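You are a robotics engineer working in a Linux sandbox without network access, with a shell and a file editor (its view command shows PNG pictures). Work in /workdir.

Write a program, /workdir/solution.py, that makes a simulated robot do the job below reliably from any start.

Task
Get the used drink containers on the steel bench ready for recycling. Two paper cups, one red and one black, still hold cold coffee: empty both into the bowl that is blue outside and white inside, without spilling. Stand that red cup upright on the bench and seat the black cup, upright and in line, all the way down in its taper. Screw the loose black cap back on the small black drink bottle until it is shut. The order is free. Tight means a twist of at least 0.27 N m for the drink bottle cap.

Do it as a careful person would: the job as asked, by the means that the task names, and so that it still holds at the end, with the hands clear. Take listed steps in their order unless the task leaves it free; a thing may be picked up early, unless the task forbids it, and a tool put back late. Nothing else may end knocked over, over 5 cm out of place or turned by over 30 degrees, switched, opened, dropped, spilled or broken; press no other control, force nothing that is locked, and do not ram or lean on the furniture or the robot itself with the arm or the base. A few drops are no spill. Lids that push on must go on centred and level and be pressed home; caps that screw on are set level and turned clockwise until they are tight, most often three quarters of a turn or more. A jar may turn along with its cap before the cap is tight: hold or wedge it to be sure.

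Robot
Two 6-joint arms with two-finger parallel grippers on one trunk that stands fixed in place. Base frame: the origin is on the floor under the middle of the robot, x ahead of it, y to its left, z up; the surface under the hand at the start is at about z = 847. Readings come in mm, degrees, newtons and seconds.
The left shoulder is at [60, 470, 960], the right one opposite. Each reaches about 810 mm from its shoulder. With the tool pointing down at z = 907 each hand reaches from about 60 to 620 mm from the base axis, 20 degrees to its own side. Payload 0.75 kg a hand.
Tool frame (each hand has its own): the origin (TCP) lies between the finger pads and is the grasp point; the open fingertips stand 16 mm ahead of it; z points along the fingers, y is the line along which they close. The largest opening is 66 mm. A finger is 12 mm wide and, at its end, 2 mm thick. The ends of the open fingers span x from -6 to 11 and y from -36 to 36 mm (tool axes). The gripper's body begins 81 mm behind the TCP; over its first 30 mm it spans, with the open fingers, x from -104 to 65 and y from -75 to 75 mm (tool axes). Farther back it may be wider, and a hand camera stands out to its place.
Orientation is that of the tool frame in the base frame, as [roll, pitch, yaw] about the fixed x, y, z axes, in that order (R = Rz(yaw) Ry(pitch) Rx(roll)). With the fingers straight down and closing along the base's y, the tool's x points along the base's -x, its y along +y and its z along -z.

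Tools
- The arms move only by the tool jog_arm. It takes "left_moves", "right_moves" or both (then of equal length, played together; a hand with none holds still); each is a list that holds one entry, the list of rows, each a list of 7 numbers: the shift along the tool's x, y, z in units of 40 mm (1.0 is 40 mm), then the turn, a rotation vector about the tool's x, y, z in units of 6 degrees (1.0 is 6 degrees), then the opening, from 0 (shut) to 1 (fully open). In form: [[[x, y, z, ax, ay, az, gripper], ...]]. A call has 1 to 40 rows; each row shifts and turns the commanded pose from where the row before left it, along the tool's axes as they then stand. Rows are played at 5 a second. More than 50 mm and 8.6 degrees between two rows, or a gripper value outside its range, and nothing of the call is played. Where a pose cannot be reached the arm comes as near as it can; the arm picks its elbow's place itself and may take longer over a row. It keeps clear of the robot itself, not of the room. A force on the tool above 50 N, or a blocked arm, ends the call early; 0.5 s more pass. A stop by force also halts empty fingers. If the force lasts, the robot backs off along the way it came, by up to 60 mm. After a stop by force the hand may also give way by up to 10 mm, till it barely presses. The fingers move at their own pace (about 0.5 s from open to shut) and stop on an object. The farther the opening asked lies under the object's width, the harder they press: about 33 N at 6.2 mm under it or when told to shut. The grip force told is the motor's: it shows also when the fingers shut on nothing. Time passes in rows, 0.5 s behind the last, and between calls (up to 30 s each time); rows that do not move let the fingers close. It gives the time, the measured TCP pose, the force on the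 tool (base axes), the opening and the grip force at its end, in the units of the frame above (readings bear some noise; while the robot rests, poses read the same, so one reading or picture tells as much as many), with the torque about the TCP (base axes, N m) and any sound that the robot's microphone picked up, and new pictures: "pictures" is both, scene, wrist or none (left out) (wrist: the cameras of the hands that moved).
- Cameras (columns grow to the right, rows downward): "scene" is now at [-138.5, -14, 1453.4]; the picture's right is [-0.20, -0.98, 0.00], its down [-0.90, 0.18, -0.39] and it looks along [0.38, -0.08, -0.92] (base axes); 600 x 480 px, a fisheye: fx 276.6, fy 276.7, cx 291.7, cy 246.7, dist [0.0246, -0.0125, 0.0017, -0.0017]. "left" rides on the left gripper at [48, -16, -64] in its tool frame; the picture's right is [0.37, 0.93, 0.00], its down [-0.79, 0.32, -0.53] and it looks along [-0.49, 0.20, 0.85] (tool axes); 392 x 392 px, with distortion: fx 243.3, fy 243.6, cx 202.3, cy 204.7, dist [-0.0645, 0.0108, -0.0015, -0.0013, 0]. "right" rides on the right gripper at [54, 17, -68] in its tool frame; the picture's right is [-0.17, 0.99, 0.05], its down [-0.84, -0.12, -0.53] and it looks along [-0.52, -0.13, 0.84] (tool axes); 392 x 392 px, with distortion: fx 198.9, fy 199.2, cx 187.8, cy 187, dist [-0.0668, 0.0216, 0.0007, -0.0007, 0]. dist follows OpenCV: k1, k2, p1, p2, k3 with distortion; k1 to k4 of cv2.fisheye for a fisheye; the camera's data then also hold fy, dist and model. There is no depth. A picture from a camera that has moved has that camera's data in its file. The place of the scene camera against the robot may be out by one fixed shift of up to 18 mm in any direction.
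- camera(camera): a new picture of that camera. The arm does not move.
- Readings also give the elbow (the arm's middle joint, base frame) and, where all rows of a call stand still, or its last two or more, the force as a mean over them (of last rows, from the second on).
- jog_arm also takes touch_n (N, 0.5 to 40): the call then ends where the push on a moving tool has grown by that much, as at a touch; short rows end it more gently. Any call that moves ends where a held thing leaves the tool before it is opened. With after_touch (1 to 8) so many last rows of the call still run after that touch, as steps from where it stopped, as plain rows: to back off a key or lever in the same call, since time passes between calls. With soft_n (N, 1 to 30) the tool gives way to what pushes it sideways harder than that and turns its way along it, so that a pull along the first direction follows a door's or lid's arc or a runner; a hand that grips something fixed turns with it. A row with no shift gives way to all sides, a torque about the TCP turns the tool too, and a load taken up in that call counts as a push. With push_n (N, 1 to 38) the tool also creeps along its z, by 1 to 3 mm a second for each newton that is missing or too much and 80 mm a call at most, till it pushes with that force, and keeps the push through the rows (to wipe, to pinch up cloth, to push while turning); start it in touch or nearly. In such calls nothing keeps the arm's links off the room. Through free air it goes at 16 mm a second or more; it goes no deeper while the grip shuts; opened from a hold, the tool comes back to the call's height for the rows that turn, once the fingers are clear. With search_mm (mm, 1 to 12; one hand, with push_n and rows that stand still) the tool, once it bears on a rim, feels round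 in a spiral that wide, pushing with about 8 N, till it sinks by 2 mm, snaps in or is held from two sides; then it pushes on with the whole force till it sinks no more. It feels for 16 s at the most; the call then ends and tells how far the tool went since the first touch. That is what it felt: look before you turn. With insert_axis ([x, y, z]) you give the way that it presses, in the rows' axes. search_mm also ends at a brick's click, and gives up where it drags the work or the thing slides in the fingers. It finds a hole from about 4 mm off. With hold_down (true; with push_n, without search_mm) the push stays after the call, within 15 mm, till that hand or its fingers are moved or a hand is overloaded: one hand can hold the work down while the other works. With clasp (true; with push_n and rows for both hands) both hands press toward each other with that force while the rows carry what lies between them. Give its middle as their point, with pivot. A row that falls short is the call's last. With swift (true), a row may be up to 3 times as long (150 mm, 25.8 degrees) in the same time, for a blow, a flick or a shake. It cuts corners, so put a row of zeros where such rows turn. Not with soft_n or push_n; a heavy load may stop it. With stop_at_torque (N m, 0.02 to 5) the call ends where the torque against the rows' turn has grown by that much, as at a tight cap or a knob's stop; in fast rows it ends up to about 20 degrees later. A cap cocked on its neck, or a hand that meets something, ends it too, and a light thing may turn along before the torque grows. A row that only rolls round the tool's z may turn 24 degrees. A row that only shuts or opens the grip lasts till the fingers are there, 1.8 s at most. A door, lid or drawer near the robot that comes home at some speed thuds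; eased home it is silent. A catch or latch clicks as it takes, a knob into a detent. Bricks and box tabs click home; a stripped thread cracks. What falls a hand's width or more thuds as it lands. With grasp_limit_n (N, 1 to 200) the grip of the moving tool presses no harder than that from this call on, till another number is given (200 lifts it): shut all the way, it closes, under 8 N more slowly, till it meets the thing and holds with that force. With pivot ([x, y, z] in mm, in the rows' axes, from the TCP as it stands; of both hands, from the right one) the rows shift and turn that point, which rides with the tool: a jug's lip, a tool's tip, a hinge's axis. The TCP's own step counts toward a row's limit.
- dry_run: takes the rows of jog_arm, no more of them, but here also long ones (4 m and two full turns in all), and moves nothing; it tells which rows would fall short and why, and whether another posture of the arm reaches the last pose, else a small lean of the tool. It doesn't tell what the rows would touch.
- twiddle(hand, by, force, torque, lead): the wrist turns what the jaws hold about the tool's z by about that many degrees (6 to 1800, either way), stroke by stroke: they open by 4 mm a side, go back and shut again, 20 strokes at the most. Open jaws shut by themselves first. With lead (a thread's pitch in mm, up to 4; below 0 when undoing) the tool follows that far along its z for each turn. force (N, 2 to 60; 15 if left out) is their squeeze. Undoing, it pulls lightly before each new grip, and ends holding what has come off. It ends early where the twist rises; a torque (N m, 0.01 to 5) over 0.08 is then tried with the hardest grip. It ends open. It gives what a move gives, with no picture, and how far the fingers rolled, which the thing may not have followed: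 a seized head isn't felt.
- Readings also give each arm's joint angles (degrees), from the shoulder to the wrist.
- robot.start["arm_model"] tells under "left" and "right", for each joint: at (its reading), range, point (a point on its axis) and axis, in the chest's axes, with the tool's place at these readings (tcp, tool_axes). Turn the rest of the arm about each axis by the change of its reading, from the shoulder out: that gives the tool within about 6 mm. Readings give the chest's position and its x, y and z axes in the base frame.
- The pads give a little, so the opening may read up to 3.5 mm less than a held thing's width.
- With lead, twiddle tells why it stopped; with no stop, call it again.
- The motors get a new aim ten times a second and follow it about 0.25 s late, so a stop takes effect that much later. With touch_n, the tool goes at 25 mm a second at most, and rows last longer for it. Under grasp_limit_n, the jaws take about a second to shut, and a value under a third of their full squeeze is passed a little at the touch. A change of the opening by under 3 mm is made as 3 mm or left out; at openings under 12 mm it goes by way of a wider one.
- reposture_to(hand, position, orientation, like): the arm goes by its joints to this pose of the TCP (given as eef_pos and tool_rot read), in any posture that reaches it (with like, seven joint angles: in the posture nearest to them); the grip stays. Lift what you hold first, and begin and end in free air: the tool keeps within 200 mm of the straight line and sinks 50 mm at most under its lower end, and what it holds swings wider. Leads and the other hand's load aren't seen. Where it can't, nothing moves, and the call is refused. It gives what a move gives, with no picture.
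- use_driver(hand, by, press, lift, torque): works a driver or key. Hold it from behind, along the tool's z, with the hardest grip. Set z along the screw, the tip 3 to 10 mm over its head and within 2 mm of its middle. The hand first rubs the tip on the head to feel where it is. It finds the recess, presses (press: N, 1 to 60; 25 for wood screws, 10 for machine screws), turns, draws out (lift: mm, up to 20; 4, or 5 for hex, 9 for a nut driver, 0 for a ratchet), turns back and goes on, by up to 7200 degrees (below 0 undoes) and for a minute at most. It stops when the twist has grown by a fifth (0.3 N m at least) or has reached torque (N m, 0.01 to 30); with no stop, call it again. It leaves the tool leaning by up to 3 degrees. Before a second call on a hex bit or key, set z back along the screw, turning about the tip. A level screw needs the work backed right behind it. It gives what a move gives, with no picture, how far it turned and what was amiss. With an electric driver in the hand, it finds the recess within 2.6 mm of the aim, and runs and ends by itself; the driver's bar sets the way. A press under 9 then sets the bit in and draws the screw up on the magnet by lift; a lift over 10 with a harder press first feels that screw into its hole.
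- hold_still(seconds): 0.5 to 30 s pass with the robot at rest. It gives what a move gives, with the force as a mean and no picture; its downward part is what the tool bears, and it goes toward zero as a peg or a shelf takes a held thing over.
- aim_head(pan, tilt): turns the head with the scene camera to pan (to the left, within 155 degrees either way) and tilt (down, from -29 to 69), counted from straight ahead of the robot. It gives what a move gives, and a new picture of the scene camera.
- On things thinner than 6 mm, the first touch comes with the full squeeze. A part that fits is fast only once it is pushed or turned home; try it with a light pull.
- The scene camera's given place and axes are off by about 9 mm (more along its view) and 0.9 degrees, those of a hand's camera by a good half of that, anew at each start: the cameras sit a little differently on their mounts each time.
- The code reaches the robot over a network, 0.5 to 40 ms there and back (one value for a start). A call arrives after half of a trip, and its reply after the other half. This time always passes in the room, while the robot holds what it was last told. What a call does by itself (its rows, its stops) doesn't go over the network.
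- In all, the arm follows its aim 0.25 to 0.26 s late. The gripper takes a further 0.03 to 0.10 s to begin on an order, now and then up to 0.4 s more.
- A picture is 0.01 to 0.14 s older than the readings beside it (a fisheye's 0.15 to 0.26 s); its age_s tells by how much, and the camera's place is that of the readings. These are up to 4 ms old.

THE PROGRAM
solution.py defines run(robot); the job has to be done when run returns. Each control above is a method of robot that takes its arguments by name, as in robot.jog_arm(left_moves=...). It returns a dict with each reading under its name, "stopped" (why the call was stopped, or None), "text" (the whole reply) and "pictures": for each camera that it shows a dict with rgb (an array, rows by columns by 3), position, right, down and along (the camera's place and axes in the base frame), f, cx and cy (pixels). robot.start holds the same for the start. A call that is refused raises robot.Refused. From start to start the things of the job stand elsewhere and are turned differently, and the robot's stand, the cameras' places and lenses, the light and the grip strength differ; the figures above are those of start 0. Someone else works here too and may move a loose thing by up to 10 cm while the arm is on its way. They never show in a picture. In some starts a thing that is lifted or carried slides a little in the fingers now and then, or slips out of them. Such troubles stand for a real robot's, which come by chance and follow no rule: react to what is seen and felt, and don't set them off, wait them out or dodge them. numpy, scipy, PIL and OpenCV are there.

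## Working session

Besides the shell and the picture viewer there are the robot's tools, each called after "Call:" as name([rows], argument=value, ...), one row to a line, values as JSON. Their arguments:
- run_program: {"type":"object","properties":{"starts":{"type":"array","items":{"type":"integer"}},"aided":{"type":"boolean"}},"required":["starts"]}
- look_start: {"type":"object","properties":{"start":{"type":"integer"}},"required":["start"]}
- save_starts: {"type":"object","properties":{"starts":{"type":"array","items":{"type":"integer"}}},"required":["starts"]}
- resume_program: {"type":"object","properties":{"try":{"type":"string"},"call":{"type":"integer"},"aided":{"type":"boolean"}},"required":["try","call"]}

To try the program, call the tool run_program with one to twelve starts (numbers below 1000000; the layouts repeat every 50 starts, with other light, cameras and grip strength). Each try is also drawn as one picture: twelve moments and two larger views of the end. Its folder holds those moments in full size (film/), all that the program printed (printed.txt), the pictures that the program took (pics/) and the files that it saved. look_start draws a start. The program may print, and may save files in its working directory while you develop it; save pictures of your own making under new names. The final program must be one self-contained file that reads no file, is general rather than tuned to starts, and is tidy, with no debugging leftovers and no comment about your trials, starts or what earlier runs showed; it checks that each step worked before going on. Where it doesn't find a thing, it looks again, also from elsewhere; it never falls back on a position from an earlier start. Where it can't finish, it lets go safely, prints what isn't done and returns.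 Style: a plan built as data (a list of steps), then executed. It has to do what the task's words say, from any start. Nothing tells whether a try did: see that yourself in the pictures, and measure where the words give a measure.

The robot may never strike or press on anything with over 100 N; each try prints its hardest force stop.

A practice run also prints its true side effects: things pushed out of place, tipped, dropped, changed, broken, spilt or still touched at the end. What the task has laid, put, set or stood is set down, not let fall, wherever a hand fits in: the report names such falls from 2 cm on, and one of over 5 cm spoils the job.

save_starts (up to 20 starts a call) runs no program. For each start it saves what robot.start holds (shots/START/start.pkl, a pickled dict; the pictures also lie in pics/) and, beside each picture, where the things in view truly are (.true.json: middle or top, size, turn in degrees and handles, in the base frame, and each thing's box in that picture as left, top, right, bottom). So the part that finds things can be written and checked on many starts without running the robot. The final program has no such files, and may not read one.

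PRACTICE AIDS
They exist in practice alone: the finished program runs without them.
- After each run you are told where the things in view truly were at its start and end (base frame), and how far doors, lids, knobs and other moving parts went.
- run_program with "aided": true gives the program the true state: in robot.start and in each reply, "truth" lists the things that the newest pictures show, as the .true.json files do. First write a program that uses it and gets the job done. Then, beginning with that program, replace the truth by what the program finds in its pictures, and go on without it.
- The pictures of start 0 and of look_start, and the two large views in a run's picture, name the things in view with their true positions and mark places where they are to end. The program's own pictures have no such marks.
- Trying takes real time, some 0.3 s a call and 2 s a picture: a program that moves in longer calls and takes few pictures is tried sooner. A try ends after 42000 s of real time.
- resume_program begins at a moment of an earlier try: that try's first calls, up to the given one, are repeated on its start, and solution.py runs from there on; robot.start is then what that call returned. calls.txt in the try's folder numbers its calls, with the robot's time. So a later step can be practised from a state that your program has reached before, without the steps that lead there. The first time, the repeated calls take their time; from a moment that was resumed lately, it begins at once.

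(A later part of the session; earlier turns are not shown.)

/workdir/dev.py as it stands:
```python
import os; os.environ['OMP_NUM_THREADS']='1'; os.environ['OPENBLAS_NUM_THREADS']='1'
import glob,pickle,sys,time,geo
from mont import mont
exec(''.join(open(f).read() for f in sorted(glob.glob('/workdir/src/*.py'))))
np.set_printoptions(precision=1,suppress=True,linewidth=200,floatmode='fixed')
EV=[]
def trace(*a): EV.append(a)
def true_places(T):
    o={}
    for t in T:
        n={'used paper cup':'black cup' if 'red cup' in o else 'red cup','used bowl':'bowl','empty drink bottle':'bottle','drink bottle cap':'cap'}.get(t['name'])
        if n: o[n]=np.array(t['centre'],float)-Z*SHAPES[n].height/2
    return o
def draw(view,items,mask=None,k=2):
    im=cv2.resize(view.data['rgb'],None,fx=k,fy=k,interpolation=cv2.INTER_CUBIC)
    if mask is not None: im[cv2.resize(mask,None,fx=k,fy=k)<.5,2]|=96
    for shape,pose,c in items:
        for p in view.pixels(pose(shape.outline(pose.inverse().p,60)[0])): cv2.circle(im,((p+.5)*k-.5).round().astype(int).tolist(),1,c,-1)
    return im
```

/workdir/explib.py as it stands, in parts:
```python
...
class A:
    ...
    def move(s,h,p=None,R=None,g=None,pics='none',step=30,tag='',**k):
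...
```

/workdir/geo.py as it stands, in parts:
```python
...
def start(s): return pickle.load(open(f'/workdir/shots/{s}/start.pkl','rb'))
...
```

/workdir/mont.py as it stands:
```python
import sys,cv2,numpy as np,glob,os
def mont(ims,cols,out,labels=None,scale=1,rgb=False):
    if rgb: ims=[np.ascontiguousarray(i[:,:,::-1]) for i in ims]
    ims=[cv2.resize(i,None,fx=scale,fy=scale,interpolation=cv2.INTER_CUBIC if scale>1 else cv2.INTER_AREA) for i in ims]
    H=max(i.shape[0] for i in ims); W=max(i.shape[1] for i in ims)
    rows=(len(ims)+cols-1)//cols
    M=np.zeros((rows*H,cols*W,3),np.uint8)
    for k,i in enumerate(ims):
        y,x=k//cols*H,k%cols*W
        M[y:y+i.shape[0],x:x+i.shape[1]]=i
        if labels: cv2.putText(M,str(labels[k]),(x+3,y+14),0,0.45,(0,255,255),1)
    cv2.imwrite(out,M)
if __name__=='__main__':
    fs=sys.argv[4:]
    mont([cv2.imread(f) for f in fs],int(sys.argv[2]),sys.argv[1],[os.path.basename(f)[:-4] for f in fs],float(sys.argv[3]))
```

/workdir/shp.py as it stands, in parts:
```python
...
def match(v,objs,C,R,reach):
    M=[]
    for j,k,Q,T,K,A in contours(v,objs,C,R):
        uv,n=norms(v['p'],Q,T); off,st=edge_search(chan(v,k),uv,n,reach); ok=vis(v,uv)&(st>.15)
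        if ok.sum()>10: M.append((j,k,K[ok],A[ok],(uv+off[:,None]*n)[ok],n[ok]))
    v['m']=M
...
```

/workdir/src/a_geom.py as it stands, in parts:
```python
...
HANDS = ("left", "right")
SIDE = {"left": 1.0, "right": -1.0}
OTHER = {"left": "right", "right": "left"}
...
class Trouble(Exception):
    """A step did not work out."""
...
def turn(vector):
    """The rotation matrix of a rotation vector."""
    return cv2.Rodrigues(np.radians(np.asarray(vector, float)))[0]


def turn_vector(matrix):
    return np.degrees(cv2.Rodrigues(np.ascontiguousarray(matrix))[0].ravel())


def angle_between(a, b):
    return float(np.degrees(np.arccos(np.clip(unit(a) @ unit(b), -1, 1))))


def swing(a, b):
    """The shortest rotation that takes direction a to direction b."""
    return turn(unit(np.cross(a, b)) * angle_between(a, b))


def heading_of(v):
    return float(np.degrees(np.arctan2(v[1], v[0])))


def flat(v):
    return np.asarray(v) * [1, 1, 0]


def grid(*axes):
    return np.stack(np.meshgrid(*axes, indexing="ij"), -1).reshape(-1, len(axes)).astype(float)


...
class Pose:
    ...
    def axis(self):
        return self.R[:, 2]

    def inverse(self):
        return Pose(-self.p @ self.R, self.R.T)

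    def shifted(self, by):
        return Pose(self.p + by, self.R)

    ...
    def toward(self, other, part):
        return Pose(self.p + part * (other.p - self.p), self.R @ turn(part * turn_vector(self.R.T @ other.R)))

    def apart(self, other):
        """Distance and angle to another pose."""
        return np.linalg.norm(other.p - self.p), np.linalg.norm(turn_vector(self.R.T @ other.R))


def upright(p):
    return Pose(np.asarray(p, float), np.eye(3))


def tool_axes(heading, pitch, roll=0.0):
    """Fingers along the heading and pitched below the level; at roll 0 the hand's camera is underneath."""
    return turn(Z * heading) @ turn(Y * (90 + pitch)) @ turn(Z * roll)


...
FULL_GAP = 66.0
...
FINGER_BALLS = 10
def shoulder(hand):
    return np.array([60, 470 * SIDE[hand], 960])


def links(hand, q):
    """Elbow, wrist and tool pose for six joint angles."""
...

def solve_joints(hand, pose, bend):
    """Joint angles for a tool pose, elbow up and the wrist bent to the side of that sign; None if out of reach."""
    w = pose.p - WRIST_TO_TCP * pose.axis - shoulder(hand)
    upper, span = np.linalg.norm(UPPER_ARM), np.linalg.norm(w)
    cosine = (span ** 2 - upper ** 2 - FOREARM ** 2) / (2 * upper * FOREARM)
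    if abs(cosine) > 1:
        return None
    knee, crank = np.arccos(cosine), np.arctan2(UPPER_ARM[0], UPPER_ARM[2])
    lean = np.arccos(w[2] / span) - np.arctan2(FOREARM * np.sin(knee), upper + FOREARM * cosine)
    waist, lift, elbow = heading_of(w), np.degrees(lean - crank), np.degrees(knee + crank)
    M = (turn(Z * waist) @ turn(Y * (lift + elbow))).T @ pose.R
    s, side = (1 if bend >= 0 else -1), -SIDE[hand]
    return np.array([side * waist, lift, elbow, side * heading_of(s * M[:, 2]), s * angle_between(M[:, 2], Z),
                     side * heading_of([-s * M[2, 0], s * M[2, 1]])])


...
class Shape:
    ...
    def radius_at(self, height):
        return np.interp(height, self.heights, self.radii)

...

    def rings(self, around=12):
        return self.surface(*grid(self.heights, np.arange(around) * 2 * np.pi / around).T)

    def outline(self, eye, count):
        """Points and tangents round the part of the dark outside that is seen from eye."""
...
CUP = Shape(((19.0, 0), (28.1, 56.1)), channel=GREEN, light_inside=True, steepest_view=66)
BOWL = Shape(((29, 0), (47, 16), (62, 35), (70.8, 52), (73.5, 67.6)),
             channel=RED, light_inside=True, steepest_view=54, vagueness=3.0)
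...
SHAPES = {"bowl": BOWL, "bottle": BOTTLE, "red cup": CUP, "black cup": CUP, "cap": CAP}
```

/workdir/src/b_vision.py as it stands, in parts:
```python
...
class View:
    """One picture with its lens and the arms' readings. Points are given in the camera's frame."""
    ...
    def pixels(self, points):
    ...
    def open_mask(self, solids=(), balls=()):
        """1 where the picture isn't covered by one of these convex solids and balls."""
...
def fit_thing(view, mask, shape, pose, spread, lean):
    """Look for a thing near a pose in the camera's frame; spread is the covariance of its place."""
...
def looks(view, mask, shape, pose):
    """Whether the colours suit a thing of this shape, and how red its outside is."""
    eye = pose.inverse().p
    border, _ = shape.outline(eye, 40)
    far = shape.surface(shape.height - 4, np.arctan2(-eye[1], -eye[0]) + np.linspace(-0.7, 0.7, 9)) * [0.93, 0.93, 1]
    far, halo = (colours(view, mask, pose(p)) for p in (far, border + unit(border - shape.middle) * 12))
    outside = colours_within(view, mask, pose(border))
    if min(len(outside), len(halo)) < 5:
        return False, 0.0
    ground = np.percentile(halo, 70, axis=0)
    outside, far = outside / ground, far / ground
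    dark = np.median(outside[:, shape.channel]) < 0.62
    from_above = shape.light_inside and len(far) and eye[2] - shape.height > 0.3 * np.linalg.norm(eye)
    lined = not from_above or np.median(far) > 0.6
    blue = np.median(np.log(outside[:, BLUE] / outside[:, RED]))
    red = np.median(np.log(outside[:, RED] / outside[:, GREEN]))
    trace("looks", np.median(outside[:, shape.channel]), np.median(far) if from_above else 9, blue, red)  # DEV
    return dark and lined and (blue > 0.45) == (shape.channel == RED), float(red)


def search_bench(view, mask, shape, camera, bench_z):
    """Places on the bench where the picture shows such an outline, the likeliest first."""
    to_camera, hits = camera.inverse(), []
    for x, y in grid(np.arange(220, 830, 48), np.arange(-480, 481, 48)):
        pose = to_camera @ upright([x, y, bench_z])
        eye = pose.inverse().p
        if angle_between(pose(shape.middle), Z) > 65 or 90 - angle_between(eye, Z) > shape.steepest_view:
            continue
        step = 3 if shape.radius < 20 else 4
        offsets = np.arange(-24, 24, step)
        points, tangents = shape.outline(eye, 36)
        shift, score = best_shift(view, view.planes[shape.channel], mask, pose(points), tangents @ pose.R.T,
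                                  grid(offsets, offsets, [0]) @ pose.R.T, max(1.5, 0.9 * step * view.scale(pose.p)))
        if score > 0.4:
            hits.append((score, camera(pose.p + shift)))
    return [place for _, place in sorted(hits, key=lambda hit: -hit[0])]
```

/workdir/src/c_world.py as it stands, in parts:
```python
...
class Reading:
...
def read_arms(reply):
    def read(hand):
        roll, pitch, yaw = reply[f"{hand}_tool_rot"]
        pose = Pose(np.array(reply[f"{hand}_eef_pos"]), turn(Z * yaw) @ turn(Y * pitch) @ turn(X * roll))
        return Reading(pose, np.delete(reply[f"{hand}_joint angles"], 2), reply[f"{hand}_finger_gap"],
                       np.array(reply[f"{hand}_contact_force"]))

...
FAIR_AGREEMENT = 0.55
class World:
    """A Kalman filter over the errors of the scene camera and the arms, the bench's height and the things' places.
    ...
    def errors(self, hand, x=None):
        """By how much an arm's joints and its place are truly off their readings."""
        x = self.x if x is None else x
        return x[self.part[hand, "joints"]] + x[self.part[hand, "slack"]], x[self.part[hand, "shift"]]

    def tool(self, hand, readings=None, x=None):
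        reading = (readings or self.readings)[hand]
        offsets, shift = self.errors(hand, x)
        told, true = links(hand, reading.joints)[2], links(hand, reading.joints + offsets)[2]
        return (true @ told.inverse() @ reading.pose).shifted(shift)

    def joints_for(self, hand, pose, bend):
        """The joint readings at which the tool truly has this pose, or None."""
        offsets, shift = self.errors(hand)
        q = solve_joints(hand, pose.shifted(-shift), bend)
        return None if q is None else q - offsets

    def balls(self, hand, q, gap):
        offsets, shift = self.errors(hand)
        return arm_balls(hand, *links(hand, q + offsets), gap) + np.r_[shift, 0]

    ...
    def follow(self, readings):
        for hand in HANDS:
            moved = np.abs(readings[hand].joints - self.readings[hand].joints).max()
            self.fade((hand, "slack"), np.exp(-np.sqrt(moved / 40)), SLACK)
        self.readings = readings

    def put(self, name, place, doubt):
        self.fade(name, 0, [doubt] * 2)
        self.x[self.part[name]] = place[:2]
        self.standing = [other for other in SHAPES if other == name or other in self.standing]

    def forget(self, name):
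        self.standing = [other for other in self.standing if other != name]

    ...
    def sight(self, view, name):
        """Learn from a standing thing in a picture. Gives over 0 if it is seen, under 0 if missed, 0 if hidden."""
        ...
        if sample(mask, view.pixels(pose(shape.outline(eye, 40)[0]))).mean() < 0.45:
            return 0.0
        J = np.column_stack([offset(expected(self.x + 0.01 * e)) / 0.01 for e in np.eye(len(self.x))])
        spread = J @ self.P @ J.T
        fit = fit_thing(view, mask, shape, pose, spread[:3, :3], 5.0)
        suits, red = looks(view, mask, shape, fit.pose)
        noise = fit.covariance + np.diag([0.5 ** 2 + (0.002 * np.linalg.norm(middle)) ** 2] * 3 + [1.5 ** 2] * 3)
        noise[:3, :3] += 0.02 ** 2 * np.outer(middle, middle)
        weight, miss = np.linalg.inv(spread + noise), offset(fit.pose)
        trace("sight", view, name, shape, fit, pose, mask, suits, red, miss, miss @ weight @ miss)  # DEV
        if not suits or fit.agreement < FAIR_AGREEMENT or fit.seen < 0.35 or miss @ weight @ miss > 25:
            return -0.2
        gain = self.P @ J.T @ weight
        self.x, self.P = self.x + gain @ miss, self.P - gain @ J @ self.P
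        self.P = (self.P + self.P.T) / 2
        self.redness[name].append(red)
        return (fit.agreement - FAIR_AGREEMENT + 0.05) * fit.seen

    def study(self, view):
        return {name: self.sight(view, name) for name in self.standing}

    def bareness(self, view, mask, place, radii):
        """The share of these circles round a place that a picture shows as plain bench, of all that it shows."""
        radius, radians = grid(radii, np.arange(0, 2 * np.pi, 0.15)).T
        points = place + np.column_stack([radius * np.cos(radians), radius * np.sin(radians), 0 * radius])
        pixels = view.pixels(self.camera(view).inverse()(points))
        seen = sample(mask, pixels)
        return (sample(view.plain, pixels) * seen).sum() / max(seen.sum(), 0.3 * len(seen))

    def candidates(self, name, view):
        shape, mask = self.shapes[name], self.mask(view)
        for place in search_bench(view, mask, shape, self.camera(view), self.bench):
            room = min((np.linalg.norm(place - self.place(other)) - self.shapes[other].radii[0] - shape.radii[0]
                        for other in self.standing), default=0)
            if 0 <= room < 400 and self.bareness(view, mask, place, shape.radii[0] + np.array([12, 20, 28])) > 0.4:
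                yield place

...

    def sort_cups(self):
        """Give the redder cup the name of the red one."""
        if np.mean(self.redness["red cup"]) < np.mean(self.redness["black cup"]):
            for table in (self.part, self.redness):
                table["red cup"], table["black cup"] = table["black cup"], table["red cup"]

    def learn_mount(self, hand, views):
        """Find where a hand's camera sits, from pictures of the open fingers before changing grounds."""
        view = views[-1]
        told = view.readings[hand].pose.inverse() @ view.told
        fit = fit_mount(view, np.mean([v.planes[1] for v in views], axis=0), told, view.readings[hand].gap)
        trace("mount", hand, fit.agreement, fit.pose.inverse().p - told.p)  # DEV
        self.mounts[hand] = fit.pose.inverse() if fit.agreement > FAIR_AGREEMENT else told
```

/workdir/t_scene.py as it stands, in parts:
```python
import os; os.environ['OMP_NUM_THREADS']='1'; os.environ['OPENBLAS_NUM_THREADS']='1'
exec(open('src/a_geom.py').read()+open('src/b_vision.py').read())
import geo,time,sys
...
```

View /workdir/tmp/a.png

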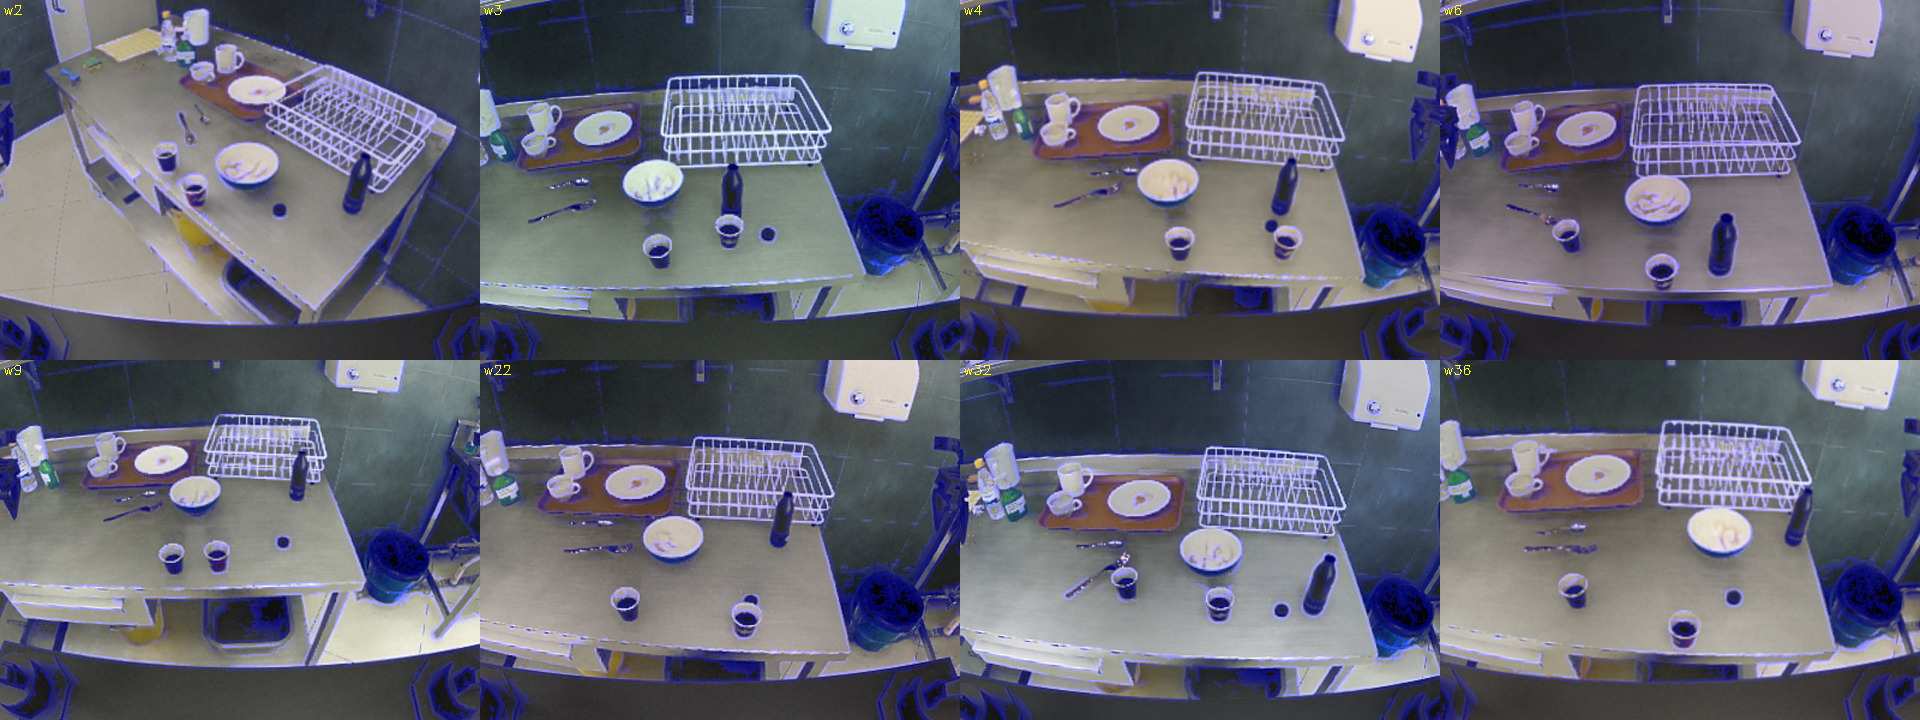

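```bash
cd /workdir
python3 - <<'E'
s=open('src/a_geom.py').read()
s=s.replace('''def solve_joints(hand, pose, bend):
    """Joint angles for a tool pose, elbow up and the wrist bent to the side of that sign; None if out of reach."""''','''def solve_joints(hand, pose):
    """Joint angles for a tool pose, with the elbow up and a positive wrist bend; None if out of reach."""''')
s=s.replace('''    s, side = (1 if bend >= 0 else -1), -SIDE[hand]
    return np.array([side * waist, lift, elbow, side * heading_of(s * M[:, 2]), s * angle_between(M[:, 2], Z),
                     side * heading_of([-s * M[2, 0], s * M[2, 1]])])''','''    side = -SIDE[hand]
    return np.array([side * waist, lift, elbow, side * heading_of(M[:, 2]), angle_between(M[:, 2], Z),
                     side * heading_of([-M[2, 0], M[2, 1]])])''')
s=s.replace('''    def rings(self''','''    def discs(self):
        """Slices (0, 0, height, radius) from foot to top."""
        heights = np.linspace(0, self.height, int(self.height / 8) + 2)
        return np.column_stack([0 * heights, 0 * heights, heights, self.radius_at(heights)])

    def rings(self''')
open('src/a_geom.py','w').write(s)
s=open('src/b_vision.py').read()
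s=s.replace("blue > 0.45","blue > 0.28").replace("def search_bench(view, mask, shape, camera, bench_z):","def search_bench(view, mask, shape, camera, centre, reach):").replace('''    for x, y in grid(np.arange(220, 830, 48), np.arange(-480, 481, 48)):
        pose = to_camera @ upright([x, y, bench_z])''','''    for tile in centre + grid(*(np.arange(-r, r + 1, 48) for r in reach), [0]):
        pose = to_camera @ upright(tile)''').replace("Places on the bench where","Places round a centre where")
open('src/b_vision.py','w').write(s)
s=open('src/c_world.py').read()
s=s.replace("def joints_for(self, hand, pose, bend)","def joints_for(self, hand, pose)").replace("pose.shifted(-shift), bend)","pose.shifted(-shift))")
s=s.replace("np.linalg.inv(spread + noise)","np.linalg.inv(spread + shape.vagueness * noise)")
s=s.replace('''    def balls(self''','''    def tool_at(self, hand, q):
        offsets, shift = self.errors(hand)
        return links(hand, q + offsets)[2].shifted(shift)

    def balls(self''')
a=s.index("    def study("); b=s.index("    def bareness")
s=s[:a]+'''    def study(self, view):
        """Learn from a picture, follow up things that have moved, and give the names of those that it shows."""
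        scores = {name: self.sight(view, name) for name in self.standing}
        for name in [name for name in scores if scores[name] < 0]:
            place = self.place(name)
            if self.find(name, [view], place):
                scores[name] = 1
            elif self.bareness(view, self.mask(view, name), place, np.array([0.8, 1]) * self.shapes[name].radii[0]) > 0.9:
                self.forget(name)
        return [name for name in scores if scores[name] > 0]

'''+s[b:]
a=s.index("    def candidates("); b=s.index("    def sort_cups")
s=s[:a]+'''    def candidates(self, name, view, near):
        """Places where a picture shows the thing's outline, with plain bench round it and no other thing."""
        shape, mask, camera = self.shapes[name], self.mask(view, name), self.camera(view)
        region = (np.array([520, 0, self.bench]), (312, 480)) if near is None else (near, (96, 96))
        for place in search_bench(view, mask, shape, camera, *region):
            room = min((np.linalg.norm(place - self.place(other)) - self.shapes[other].radii[0] - shape.radii[0]
                        for other in self.standing if other != name), default=0)
            beside = mask * view.open_mask([camera.inverse()(place + shape.rings())])
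            if 0 <= room < 400 and self.bareness(view, beside, place, shape.radius + np.array([8, 16, 24])) > 0.5:
                yield place

    def find(self, name, views, near=None):
        """Search the pictures for a thing, and put it where they bear it out best."""
        best, tried = (0.12, None), []
        for view in views:
            for place in itertools.islice(self.candidates(name, view, near), 6):
                if any(np.linalg.norm(place - p) < 20 for p in tried):
                    continue
                tried.append(place)
                trial = copy.deepcopy(self)
                trial.put(name, place, 15.0)
                merit = sum(trial.sight(v, name) for v in sorted(views, key=lambda v: v is not view))
                trace("candidate", name, trial.place(name), merit)  # DEV
                if merit > best[0]:
                    best = merit, trial
        if best[1]:
            vars(self).update(vars(best[1]))
        return best[1] is not None

'''+s[b:]
open('src/c_world.py','w').write(s)
E
cat > src/d_motion.py <<'E'


# ---------------------------------------------------------------- planning ways

LOWEST = np.array([-100, -85, 32, -165, 17, -168])
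HIGHEST = np.array([130, 62, 160, 165, 120, 168])
EASE = np.array([10, 10, 15, 12, 9, 10])


class Planner:
    """Judges poses and ways of one arm and its load among the bench, the things and the other arm."""

    def __init__(self, world, hand, ignore=(), load=None, other_joints=None):
        self.world, self.hand = world, hand
        self.discs = np.vstack([[0, 0, 0, 0]] + [world.shapes[name].discs() + np.r_[world.place(name), 0]
                                                 for name in world.standing if name not in ignore])
        other = world.readings[OTHER[hand]]
        self.other = world.balls(OTHER[hand], other.joints if other_joints is None else other_joints, other.gap)
        self.gap, self.load, self.up = FULL_GAP, np.zeros((0, 3)), None
        load = load or world.held.get(hand)
        if load:
            shape, grip = world.shapes[load[0]], load[1]
            self.gap, self.load, self.up = 2 * shape.radius, grip(shape.rings()), grip.axis

    def clearance(self, q):
        """The room that is left at these joint angles; the body of the arm needs more than fingers and load."""
        balls = self.world.balls(self.hand, q, self.gap)
        balls[FINGER_BALLS:, 3] += 6
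        over_bench = (balls[FINGER_BALLS:, 2] - balls[FINGER_BALLS:, 3]).min() - self.world.bench
        balls = np.vstack([balls, np.column_stack([self.world.tool_at(self.hand, q)(self.load), 0 * self.load[:, 0]])])
        away = balls[:, None, :3] - self.discs[:, :3]
        beside = np.maximum(np.hypot(away[..., 0], away[..., 1]) - self.discs[:, 3], 0)
        to_things = np.hypot(beside, away[..., 2]).min(1)
        to_arm = (np.linalg.norm(balls[:, None, :3] - self.other[:, :3], axis=2) - self.other[:, 3]).min(1)
        return min(over_bench, (np.minimum(to_things, to_arm) - balls[:, 3]).min())

    def joints(self, poses):
        """Joint angles for each pose, or None if one of them isn't comfortably in reach."""
        path = []
        for pose in poses:
            q = self.world.joints_for(self.hand, pose)
            if q is None or (q < LOWEST).any() or (q > HIGHEST).any():
                return None
            path.append(q)
        return np.array(path)

    def cost(self, *poses):
        """Small for poses with room to spare, also in the joints; infinite if one can't be taken."""
        path = self.joints(poses)
        room = -1 if path is None else min(map(self.clearance, path))
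        if room < 0:
            return np.inf
        return np.exp(-np.minimum(path - LOWEST, HIGHEST - path) / EASE).max(0).sum() + 2 * np.exp(-room / 9)

    def straight(self, a, b):
        distance, angle = a.apart(b)
        return [a.toward(b, part) for part in np.linspace(0, 1, int(max(distance / 15, angle / 4)) + 2)]

    def sweep(self, a, b):
        """Poses along the way of the joints, kept at an even height and with the load upright."""
        ends = [self.world.joints_for(self.hand, pose) for pose in (a, b)]
        if ends[0] is None or ends[1] is None:
            return [a, b]
        poses = []
        for part in np.linspace(0, 1, int(np.abs(ends[1] - ends[0]).max() / 3) + 2):
            pose = self.world.tool_at(self.hand, ends[0] + part * (ends[1] - ends[0]))
            pose = pose.shifted(Z * (a.toward(b, part).p - pose.p))
            poses.append(pose if self.up is None else pose.turned(swing(pose.R @ self.up, Z), pose.p))
        return poses

    def route(self, start, goal):
        """Joint angles along a free way that rises no higher than needed, or None."""
        needed = min(4.0, self.clearance(self.world.readings[self.hand].joints) - 2)
        best = -np.inf, None
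        for rise in (0, 30, 60, 100, 140, 190, 240):
            top = max(start.p[2], goal.p[2]) + rise
            a, b = (pose.shifted(Z * (top - pose.p[2])) for pose in (start, goal))
            for across in (self.straight(a, b), self.sweep(a, b)):
                path = self.joints((self.straight(start, a) + across + self.straight(b, goal))[3:])
                if path is not None and np.abs(np.diff(path, axis=0)).max() < 25:
                    room = np.array([self.clearance(q) for q in path])
                    merit = -np.exp(-room / 10).sum() - rise / 150
                    if room.min() >= min(needed, room[-1]) and merit > best[0]:
                        best = merit, path
            if best[0] > -(rise + 30) / 150:
                break
        return best[1]


# ---------------------------------------------------------------- moving

BRISK, GENTLE, CREEP = 26.0, 13.0, 5.0
FINE = np.array([0.1, 0.1, 0.12, 0.35, 0.25, 0.5])


def friction_lead(hand, q, sense):
    """How far the command must run ahead of joints that move in these senses."""
    wrist_reach = np.linalg.norm(flat(links(hand, q)[1] - shoulder(hand)))
    return np.where(sense > 0, [0.1, -0.15, -0.05, 0.15, 0.05, 0.15], [-0.1, -wrist_reach / 205, -0.75, -0.15, -0.25, -0.15])


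def rows_between(a, b, opening):
    distance, angle = a.apart(b)
    count = int(max(distance / 48, angle / 8.3)) + 1
    poses = [a.toward(b, part) for part in np.linspace(0, 1, count + 1)]
    steps = [before.inverse() @ after for before, after in zip(poses, poses[1:])]
    return [np.r_[step.p / 40, turn_vector(step.R) / 6, opening].tolist() for step in steps]


class Arm:
    """Moves one arm so that its tool truly gets to the poses that are asked."""

    def __init__(self, rig, hand):
        self.rig, self.world, self.hand = rig, rig.world, hand
        self.command, self.opening = self.reading.pose, 1.0
        self.sense, self.trim = np.ones(6), np.zeros(6)

    @property
    def reading(self):
        return self.world.readings[self.hand]

    @property
    def pose(self):
        return self.world.tool(self.hand)

    def play(self, rows, **options):
        """Play rows; gives the reply if they were cut short."""
        for first in range(0, len(rows), 40):
            reply = self.rig.call("jog_arm", **{f"{self.hand}_moves": [rows[first:first + 40]]}, **options)
            if reply["stopped"] or "out of reach" in reply["text"]:
                self.command = self.reading.pose
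                return reply
        return None

    def aim(self, path, **options):
        """Go through joint angles, a row for each."""
        rows, last = [], self.reading.joints
        for q in path:
            self.sense = np.where(np.abs(q - last) > 0.06, np.sign(q - last), self.sense)
            command = links(self.hand, q + self.trim + friction_lead(self.hand, q, self.sense))[2]
            rows += rows_between(self.command, command, self.opening)
            self.command, last = command, q
        return self.play(rows, **options)

    def drive(self, path, pace, **options):
        """Follow joint angles at about this many mm a row, easing in and out."""
        path = np.vstack([self.reading.joints, path])
        poses = [links(self.hand, q)[2] for q in path]
        steps = [max(*np.multiply(a.apart(b), (1, 4)), 2 * np.abs(turned).max(), 1e-6)
                 for a, b, turned in zip(poses, poses[1:], np.diff(path, axis=0))]
        run = np.r_[0, np.cumsum(steps)]
        speeds = np.convolve(np.ones(int(run[-1] / pace) + 1), np.ones(3 if run[-1] > 2 * pace else 1))
        stops = run[-1] * np.cumsum(speeds) / speeds.sum()
        return self.aim(np.column_stack([np.interp(stops, run, q) for q in path.T]), **options)

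    def slide(self, *goals, pace=CREEP, **options):
        """Go straight from pose to pose."""
        planner = Planner(self.world, self.hand)
        poses = [pose for a, b in zip((self.pose,) + goals, goals) for pose in planner.straight(a, b)[1:]]
        path = [self.world.joints_for(self.hand, pose) for pose in poses]
        if any(q is None for q in path):
            raise Trouble(f"the {self.hand} arm can't reach far enough")
        return self.drive(path, pace, **options)

    def travel(self, goal, ignore=()):
        """Go to a pose round whatever is in the way."""
        for pace in (GENTLE if self.hand in self.world.held else BRISK, GENTLE, CREEP):
            path = Planner(self.world, self.hand, ignore).route(self.pose, goal)
            if path is None:
                raise Trouble(f"there is no free way for the {self.hand} arm")
            self.trim *= 0.5
            if not self.drive(path, pace):
                return
        raise Trouble(f"the {self.hand} arm is held up")

    def settle(self, goal, within=1.3):
        """Work off what friction leaves of a move."""
        for _ in range(8):
            distance, angle = self.pose.apart(goal)
            q = self.world.joints_for(self.hand, goal)
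            trace("settle", self.hand, self.pose.p - goal.p, angle, self.trim)  # DEV
            if q is None or max(distance, angle) < within:
                break
            miss = q - self.reading.joints
            miss *= np.abs(miss) > FINE
            self.trim += np.clip(0.7 * miss * (np.sign(miss) == self.sense) + 0.4 * miss * (np.sign(miss) != self.sense), -0.6, 0.6)
            self.trim = np.clip(self.trim, -1.5, 1.5)
            self.aim([self.reading.joints + miss])

    def set_gap(self, gap, **options):
        self.opening = float(np.clip(gap / FULL_GAP, 0, 1))
        self.play([[0.0] * 6 + [self.opening]] * 2, **options)
E
cat > src/e_rig.py <<'E'


# ---------------------------------------------------------------- looking round

def about_shoulder(hand, inward, reach, height, pitch, roll=0.0, splay=0.0):
    """A tool pose, with the arm swung so far toward the middle and the fingers so much less."""
    heading = -SIDE[hand] * inward
    return Pose(flat(shoulder(hand)) + turn(Z * heading) @ X * reach + Z * height,
                tool_axes(heading + SIDE[hand] * splay, pitch, SIDE[hand] * roll))


PARKED = (0, 240, 1157, 90)
LOOKOUTS = ((50, 340, 1130, 88), (66, 390, 1090, 68, 0, 30), (35, 430, 1110, 80, 0, -30))


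class Rig:
    """The robot, with what is known of its world."""

    def __init__(self, robot):
        self.robot, self.world = robot, World(read_arms(robot.start))
        self.arms = {hand: Arm(self, hand) for hand in HANDS}
        self.overview, self.homes = None, {}

    def call(self, control, **arguments):
        reply = getattr(self.robot, control)(**arguments)
        self.world.follow(read_arms(reply))
        trace("call", control, arguments, reply)  # DEV
        return reply

    def picture(self, camera):
        return View(camera, self.robot.camera(camera=camera)["pictures"][camera], self.world.readings)

    def look(self, camera):
        """Take a picture and learn from it; gives the standing things that it shows."""
        view = self.picture(camera)
        if camera == "scene":
            self.overview = view
        return self.world.study(view)

    def park(self, hand):
        self.arms[hand].travel(about_shoulder(hand, *PARKED))

    def pictures_from_lookouts(self, hand):
        views = []
        for lookout in LOOKOUTS:
            self.arms[hand].travel(about_shoulder(hand, *lookout))
            views.append(self.picture(hand))
        self.park(hand)
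        return views

    def locate(self, *names):
        """Bring the places of these things up to date; look for lost ones from all sides."""
        self.look("scene")
        for name in names:
            if name in self.world.standing or self.world.find(name, [self.overview], self.world.place(name)):
                continue
            views = [view for hand in HANDS if hand not in self.world.held
                     for view in self.pictures_from_lookouts(hand)] + [self.picture("scene")]
            if not self.world.find(name, views):
                raise Trouble(f"the {name} is nowhere to be seen")

    def survey(self):
        """Find all things, and learn from them how the arms and cameras truly stand."""
        world = self.world
        for hand in HANDS:
            self.park(hand)
        self.overview = View("scene", self.call("aim_head", pan=0, tilt=42)["pictures"]["scene"], world.readings)
        for name in SHAPES:
            if name != "cap":
                world.find(name, [self.overview])
        views = []
        for hand in HANDS:
            first = View(hand, self.robot.start["pictures"][hand], read_arms(self.robot.start))
            own = self.pictures_from_lookouts(hand) + [first]
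            world.learn_mount(hand, own)
            views += own
        now = world.readings
        for view in views:
            world.follow(view.readings)
            for name in world.standing:
                world.sight(view, name)
        world.follow(now)
        for name in SHAPES:
            if name not in world.standing and not world.find(name, [self.overview] + views):
                raise Trouble(f"the {name} is nowhere to be seen")
        world.sort_cups()
        self.homes = {name: world.place(name) for name in SHAPES}
E
cat > devtail.py <<'E'


# ================================================================ development only
import pickle, traceback
np.set_printoptions(precision=1, suppress=True, linewidth=200, floatmode='fixed')
OUT = open('out.txt', 'w', buffering=1); DEVS = dict(n=0, views=[], truth=None, calls=[])
def say(*a): print(*[f'{x:.2f}' if isinstance(x, (float, np.floating)) else x for x in a], file=OUT)
def trace(kind, *a):
    if kind == 'call':
        c, args, r = a; DEVS['n'] += 1
        h = args.get('hand') or ('left' if 'left_moves' in args else 'right')
        rows = args.get(h + '_moves', [[]])[0]
        text = [l for l in r['text'].split('\n') if l and not re.match(r'(clock|left_|right_|chest|head|left joints|right joints|truth)', l)]
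        say(f"  c{DEVS['n']} t{r['clock']} {c if c != 'jog_arm' else ''} {h[0]} {len(rows)}r", {k: v for k, v in args.items() if 'moves' not in k} or '',
            'z%.1f' % r[h + '_eef_pos'][2], 'F', np.array(r[h + '_contact_force']), 'gap', r[h + '_finger_gap'], r[h + '_finger_force'], r['stopped'] or '', ('TEXT ' + ' | '.join(text)) if text else '')
        DEVS['calls'].append((c, args, {k: v for k, v in r.items() if k != 'pictures'}))
    elif kind == 'sight':
        view, name, shape, fit, pose, mask, suits, red, miss, chi = a
        say(f'    sight v{vid(view)} {view.camera} {name} ag {fit.agreement:.2f} seen {fit.seen:.2f} chi {chi:.0f}', miss, '' if suits else 'UNSUITED', 'MISS' if not suits or chi > 25 or fit.agreement < FAIR_AGREEMENT else '')
        DEVS['views'][vid(view)][1].append((name, view.pixels(pose(shape.outline(pose.inverse().p, 60)[0])), view.pixels(fit.pose(shape.outline(fit.pose.inverse().p, 60)[0]))))
    elif kind == 'looks': pass
    else: say('   ' if kind in ('settle', 'candidate') else '', kind, *a)
def vid(view):
    for i, v in enumerate(DEVS['views']):
        if v[0] is view: return i
    DEVS['views'].append((view, [])); return len(DEVS['views']) - 1
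_picture = Rig.picture
def _pic(self, camera):
    v = _picture(self, camera); DEVS['n'] += 1; say(f"  c{DEVS['n']} picture v{vid(v)} {camera}"); return v
Rig.picture = _pic
_init = Rig.__init__
def _ini(self, robot): _init(self, robot); DEVS['rig'] = self
Rig.__init__ = _ini
_run = run
def run(robot):
    try: _run(robot)
    except Exception: say(traceback.format_exc()); print(traceback.format_exc()[-400:])
    finally: pickle.dump(dict(views=[(v.camera, v.data, {h: (r.pose.p, r.pose.R, r.joints, r.gap) for h, r in v.readings.items()}, o) for v, o in DEVS['views']], calls=DEVS['calls'], mounts={h: (m.p, m.R) for h, m in DEVS['rig'].world.mounts.items()}, x=DEVS['rig'].world.x), open('log.pkl', 'wb'))
E
cat > build.py <<'E'
import sys,glob
s=''.join(open(f).read() for f in sorted(glob.glob('src/*.py')))
if sys.argv[1]=='final': s=''.join(l for l in s.splitlines(True) if not l.rstrip().endswith('# DEV'))
else: s+=''.join(open(f).read() for f in sys.argv[2:])+open('devtail.py').read()
open('solution.py','w').write(s); compile(s,'s','exec'); print(len(s.splitlines()),'lines')
E
cat > views.py <<'E'
import sys,pickle,cv2,numpy as np
from mont import mont
# views.py cols scale run:i,j,k run:i-j
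ims=[];lab=[];k=float(sys.argv[2])
for a in sys.argv[3:]:
    r,ii=a.split(':'); V=pickle.load(open(f'runs/{r}/log.pkl','rb'))['views']
    for t in ii.split(','):
        t=t.split('-')
        for i in range(int(t[0]),min(int(t[-1])+1,len(V))):
            c,d,_,o=V[i]; im=cv2.resize(d['rgb'],None,fx=k*(1.3 if c=='scene' else 1),fy=k*(1.3 if c=='scene' else 1),interpolation=cv2.INTER_CUBIC); kk=k*(1.3 if c=='scene' else 1)
            im=(255*(im/255.)**.7).astype(np.uint8)
            for n,p,f in o[:8]:
                for P,col in ((p,(0,255,0)),(f,(255,0,0))):
                    for u in P[::2] if col[1] else P: cv2.circle(im,((u+.5)*kk-.5).round().astype(int).tolist(),0 if k<1.2 else 1,col,-1)
            if c=='scene': im=im[int(90*kk):int(391*kk),int(150*kk):int(451*kk)]
            ims.append(im); lab.append(f'{r[4:]} v{i} {c}')
mont(ims,int(sys.argv[1]),'tmp/a.png',lab,rgb=True)
E
python3 t_world.py | cut -c1-200 | head -16
```

```text
== 2  cand bow0.37 bot0.50 bot0.50 red0.36 red0.27 bla0.27 refind cap True cand cap2.27
 rest [0.7 3.9 1.3 3.2 1.1] t 4
== 3  cand bow0.36 bot0.31 botF0.05 bot0.07 red0.36 red0.35 red0.36 bla0.35 refind cap True cand cap1.75 capF0.15 capF0.06 capF0.72 capF0.05
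 rest [1.1 1.5 0.6 2.6 2.1] t 3
== 4  cand bow0.34 bot0.50 bot0.45 botF0.50 red0.24 red0.27 red0.25 bla0.25 bla0.25 refind cap True cand cap2.11
 rest [3.7 3.0 2.6 2.5 1.7] t 4
== 6  cand bow0.36 bot0.44 bot0.44 red0.39 red0.32 refind black cup True refind cap True cand bla1.42 bla0.90 bla1.44 bla1.41 cap1.41 cap1.42
 rest [1.1 0.8 1.4 2.3 1.7] t 5
== 9  cand bow0.30 bot0.42 bot0.45 bot0.42 red0.39 red0.39 bla0.39 refind cap True cand cap2.36 capF0.05 capF0.07
 rest [3.0 3.8 2.3 3.7 2.1] t 3
== 22  cand bow0.36 bot0.45 bot0.45 botF0.45 red0.37 red0.34 red0.35 red0.37 bla0.34 bla0.35 refind cap True cand bla0.24 bla0.25 cap0.93 cap0.94 capF0.04 cap0.94 capF0.36
 rest [12.8 30.4  2.8 24.2  4.5] t 4
== 32  cand bow0.39 bot0.45 bot0.47 red0.35 red0.34 red0.37 red0.32 redF0.12 bla0.34 bla0.34 blaF0.11 refind cap True cand cap1.81
 rest [1.5 1.6 0.5 2.2 1.5] t 4
== 36  cand bow0.35 bot0.47 botF0.50 botF0.50 red0.36 red0.26 bla0.26 refind cap True cand cap2.12 capF0.01
 rest [1.4 7.7 2.0 5.0 0.8] t 3
```

```bash
cd /workdir && python3 - <<'E'
s=open('src/c_world.py').read()
s=s.replace('''    def study(self''','''    def sight_held(self, view, hand):
        """Measure how a held thing sits in the fingers, and tell whether it is there."""
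        name, grip = self.held[hand]
        shape, mount = self.shapes[name], self.mounts[hand]
        mask = self.mask(view, name, (self.tool(hand) @ grip)(shape.middle))
        fit = fit_thing(view, mask, shape, mount.inverse() @ grip, np.eye(3) * 2.0 ** 2, 6.0)
        trace("sight", view, name, shape, fit, mount.inverse() @ grip, mask, True, 0, np.r_[(mount @ fit.pose)(shape.middle) - grip(shape.middle), turn_vector(swing(grip.axis, (mount @ fit.pose).axis))], 0)  # DEV
        if fit.agreement > FAIR_AGREEMENT:
            self.held[hand] = name, mount @ fit.pose
        return fit.agreement > FAIR_AGREEMENT

    def study(self''')
open('src/c_world.py','w').write(s)
E
cat > src/f_skills.py <<'E'


# ---------------------------------------------------------------- taking and setting down

def grip_at(height, pitch, point):
    """A thing's pose in the frame of a pitched tool, with its axis at that height passing through a tool point."""
    R = tool_axes(0, pitch).T
    return Pose(np.array(point, float) - R @ Z * height, R)


def holding(grip, place, heading):
    """The tool pose that holds a thing upright with its foot at a place."""
    R = swing(grip.axis, Z)
    R = turn(Z * (heading + 90 - heading_of(R[:, 1]))) @ R
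    return Pose(place - R @ grip.p, R)


def backed_off(pose, distance):
    return pose.shifted(-distance * pose.axis)


def headings(hand, place, step=10):
    return heading_of(place - shoulder(hand)) + np.arange(-70, 71, step)


def cheapest(options):
    """The option with the least cost, which comes first in each."""
    return min(options, key=lambda option: option[0])


def pour_poses(grip, bowl, heading, sense, last_pitch):
    """Tool poses that tip a cup by rolling the hand, with its lip over the middle of the bowl."""
    level = holding(grip, bowl, heading).R
    first_pitch = angle_between(level[:, 2], Z) - 90
    poses = []
    for roll in range(0, 181, 10):
        R = turn(level[:, 1] * (last_pitch - first_pitch) * min(roll / 110, 1)) @ level @ turn(Z * sense * roll)
        cup = Pose(np.zeros(3), R) @ grip
        outward = flat(cup.axis) / max(np.linalg.norm(flat(cup.axis)), 0.6)
        stream = cup(Z * CUP.height) + outward * (CUP.radius * cup.axis[2] + 6)
        poses.append(Pose(bowl - flat(stream) + Z * (BOWL.height + 14 - cup(CUP.rings())[:, 2].min()), R))
        if angle_between(cup.axis, Z) > 106:
            break
    return poses
E
cat > exp_tail.py <<'E'

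def run(robot):
    rig=Rig(robot); w=rig.world; rig.survey()
    trace('places',{n:w.place(n) for n in SHAPES})
    for name in ('red cup','black cup'):
        place=w.place(name); opts=[]
        for hand in HANDS:
            for pitch in (36,45):
                grip=grip_at(56,pitch,(-1,0,1)); P=Planner(w,hand,[name]); Q=Planner(w,hand,[name],(name,grip))
                a=cheapest((P.cost(holding(grip,place,h),backed_off(holding(grip,place,h),75)),h) for h in headings(hand,place))
                b=cheapest((Q.cost(*pour_poses(grip,w.place('bowl'),h,s,p)),h,s,p) for h in headings(hand,w.place('bowl')) for s in (-1,1) for p in (12,22,30))
                opts.append((a[0]+b[0],hand,grip,a[1],b[1:])); trace('opt',hand,pitch,a,b)
        _,hand,grip,h,pour=cheapest(opts); arm=rig.arms[hand]
        arm.travel(backed_off(holding(grip,place,h),75)); rig.look(hand)
        for back in (38,0):
            g=backed_off(holding(grip,w.place(name),h),back); arm.slide(g); arm.settle(g); rig.look(hand)
        trace('rel',(arm.pose.inverse()@upright(w.place(name)))(Z*56))
        arm.set_gap(0,grasp_limit_n=6); arm.set_gap(0)
        place=w.place(name); w.forget(name); w.held[hand]=name,grip
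        w.sight_held(rig.picture(hand),hand)
        arm.slide(arm.pose.shifted(Z*15)); w.sight_held(rig.picture(hand),hand)
        poses=pour_poses(w.held[hand][1],w.place('bowl'),*pour)
        arm.travel(poses[0]); v=rig.picture(hand); w.sight_held(v,hand); w.study(v)
        poses=pour_poses(w.held[hand][1],w.place('bowl'),*pour)
        for part in (poses[:7],poses[7:10],poses[10:]):
            arm.slide(*part,pace=10); trace('err',arm.pose.p-part[-1].p); w.sight_held(rig.picture(hand),hand); rig.picture('scene')
        rig.call('hold_still',seconds=2)
        arm.slide(*poses[::-1],pace=20); w.sight_held(rig.picture(hand),hand)
        if name=='black cup':
            place=w.place('red cup'); Q=Planner(w,hand,['red cup'])
            h=cheapest((Q.cost(holding(grip,place+Z*15,h),holding(grip,place+Z*75,h)),h) for h in headings(hand,place))[1]
            arm.travel(holding(w.held[hand][1],place+Z*85,h))
            for z in (68,40,20):
                v=rig.picture(hand); w.sight_held(v,hand); w.study(v)
                g=holding(w.held[hand][1],w.place('red cup')+Z*z,h); arm.slide(g); arm.settle(g)
        else:
            arm.travel(holding(w.held[hand][1],place+Z*20,h)); w.sight_held(rig.picture(hand),hand)
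            for z in (6,0,-3):
                g=holding(w.held[hand][1],place+Z*z,h); arm.slide(g); trace('err',arm.pose.p-g.p)
            w.put(name,place,3)
        rig.picture(hand)
        arm.set_gap(66); del w.held[hand]; rig.look(hand)
        arm.slide(backed_off(arm.pose,75),pace=10); rig.look(hand)
        rig.park(hand)
    rig.look('scene')
E
python3 build.py dev exp_tail.py
```

```text
1073 lines
```

Call:
run_program(starts=[0])

```text
start 0: the program ran to its end; ended at 205 s after 112 calls; force stops 0; side effects: none; picture: runs/007_start0/film.png
truly, at the start (base frame, mm): used paper cup middle [308.0, -20.0, 877.0], turned 144.0 degrees; used bowl middle [492.0, 151.0, 881.0], turned 179.0 degrees; steel bench top top [619.0, 475.0, 847.0], turned -89.0 degrees; used paper cup middle [339.0, 201.0, 877.0], turned -5.0 degrees; empty drink bottle middle [569.0, -38.0, 928.0], turned -125.0 degrees; drink bottle cap middle [399.0, -126.0, 853.0], turned -89.0 degrees; used fork middle [538.0, 405.0, 858.0], turned -83.0 degrees
truly, at the end (base frame, mm): used paper cup middle [310.0, -6.0, 877.0], turned 144.0 degrees; used bowl middle [492.0, 151.0, 881.0], turned 179.0 degrees; steel bench top top [619.0, 475.0, 847.0], turned -89.0 degrees; used paper cup middle [310.0, -6.0, 904.0], turned -146.0 degrees; empty drink bottle middle [569.0, -38.0, 928.0], turned -125.0 degrees; used fork middle [538.0, 405.0, 858.0], turned -83.0 degrees
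truly, parts that move: steel bench drawer slides from 0 (shut) to 605 (open) mm: 0 at the start, 0 to 0 on the way, 0 at the end
```

```bash
cd /workdir; ls runs | tail -1; cut -c1-170 runs/007_start0/out.txt | head -190 | grep -v "sight v[0-8] "
```

```text
007_start0
  c1 t3.5  l 14r  z1159.6 F [11.2  0.1 11.1] gap 66.10 0.10  
  c2 t7.4  r 17r  z1158.8 F [10.7  0.6 11.0] gap 66.10 0.00  
  c3 t8.7 aim_head r 0r {'pan': 0, 'tilt': 42} z1159.1 F [11.2  0.6 12.1] gap 66.10 0.00  
    candidate bowl [498.4 168.1 851.3] 0.34
    candidate bowl [668.0 264.0 850.0] -0.20
    candidate bowl [ 344.0 -372.0  850.0] -0.20
    candidate bottle [575.0 -22.5 852.9] 0.49
    candidate bottle [548.0 -20.0 855.1] 0.47
    candidate red cup [335.3 212.8 852.9] 0.37
    candidate red cup [307.6  -8.0 853.4] 0.31
    candidate red cup [315.7  -8.0 852.4] 0.34
    candidate red cup [ 408.0 -116.0  852.9] -0.20
    candidate red cup [ 276.0 -336.0  852.9] -0.20
    candidate black cup [307.0  -8.0 853.2] 0.32
    candidate black cup [313.7  -8.2 852.4] 0.34
    candidate black cup [ 404.0 -116.0  852.9] -0.20
    candidate black cup [ 276.0 -336.0  852.9] -0.20
  c4 t12.9  l 14r  z1135.9 F [ 11.3 -11.8  10.4] gap 66.10 0.00  
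  c5 picture v1 left
  c6 t15.2  l 9r  z1096.8 F [  4.9 -14.4   7.8] gap 66.10 0.20  
  c7 picture v2 left
  c8 t18.0  l 11r  z1116.8 F [-14.7   8.3 -12.1] gap 66.10 0.00  
  c9 picture v3 left
  c10 t21.6  l 15r  z1160.3 F [10.6 -0.9  9.2] gap 66.10 0.10  
 mount left 1.00 [-5.3  2.9  3.3]
  c11 t25.1  r 14r  z1136.6 F [11.3 11.1 10.3] gap 66.10 0.00  
  c12 picture v4 right
  c13 t27.5  r 9r  z1096.9 F [ 5.2 14.5  7.8] gap 66.10 0.00  
  c14 picture v5 right
  c15 t30.3  r 11r  z1118.4 F [-16.1  -9.0 -12.4] gap 66.10 0.10  
  c16 picture v6 right
  c17 t33.9  r 15r  z1158.9 F [11.9  1.8  7.6] gap 66.10 0.00  
 mount right 1.00 [-3.2  3.8 -1.9]
    candidate cap [ 404.2 -121.3  848.8] 3.50
    candidate cap [802.7 321.6 849.3] -0.08
    candidate cap [214.0 195.0 848.9] -1.40
    candidate cap [ 223.0 -216.0  848.9] -0.80
    candidate cap [ 548.6 -327.8  848.9] -1.30
    candidate cap [538.0 378.0 848.9] -0.60
    candidate cap [765.1 322.5 849.3] 0.16
    candidate cap [ 646.0 -165.0  848.9] -1.20
    candidate cap [746.7 292.9 848.9] 0.11
    candidate cap [ 672.7 -166.6  849.4] -0.66
    candidate cap [685.0  84.0 848.9] -1.40
    candidate cap [ 535.2 -327.8  849.2] -1.24
    candidate cap [ 650.8 -321.3  848.9] -1.35
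    candidate cap [733.6 104.8 848.7] -0.00
    candidate cap [ 521.8 -321.5  849.4] -1.26
    candidate cap [854.8 193.4 848.9] 0.31
    candidate cap [550.0 327.0 848.9] -0.80
```

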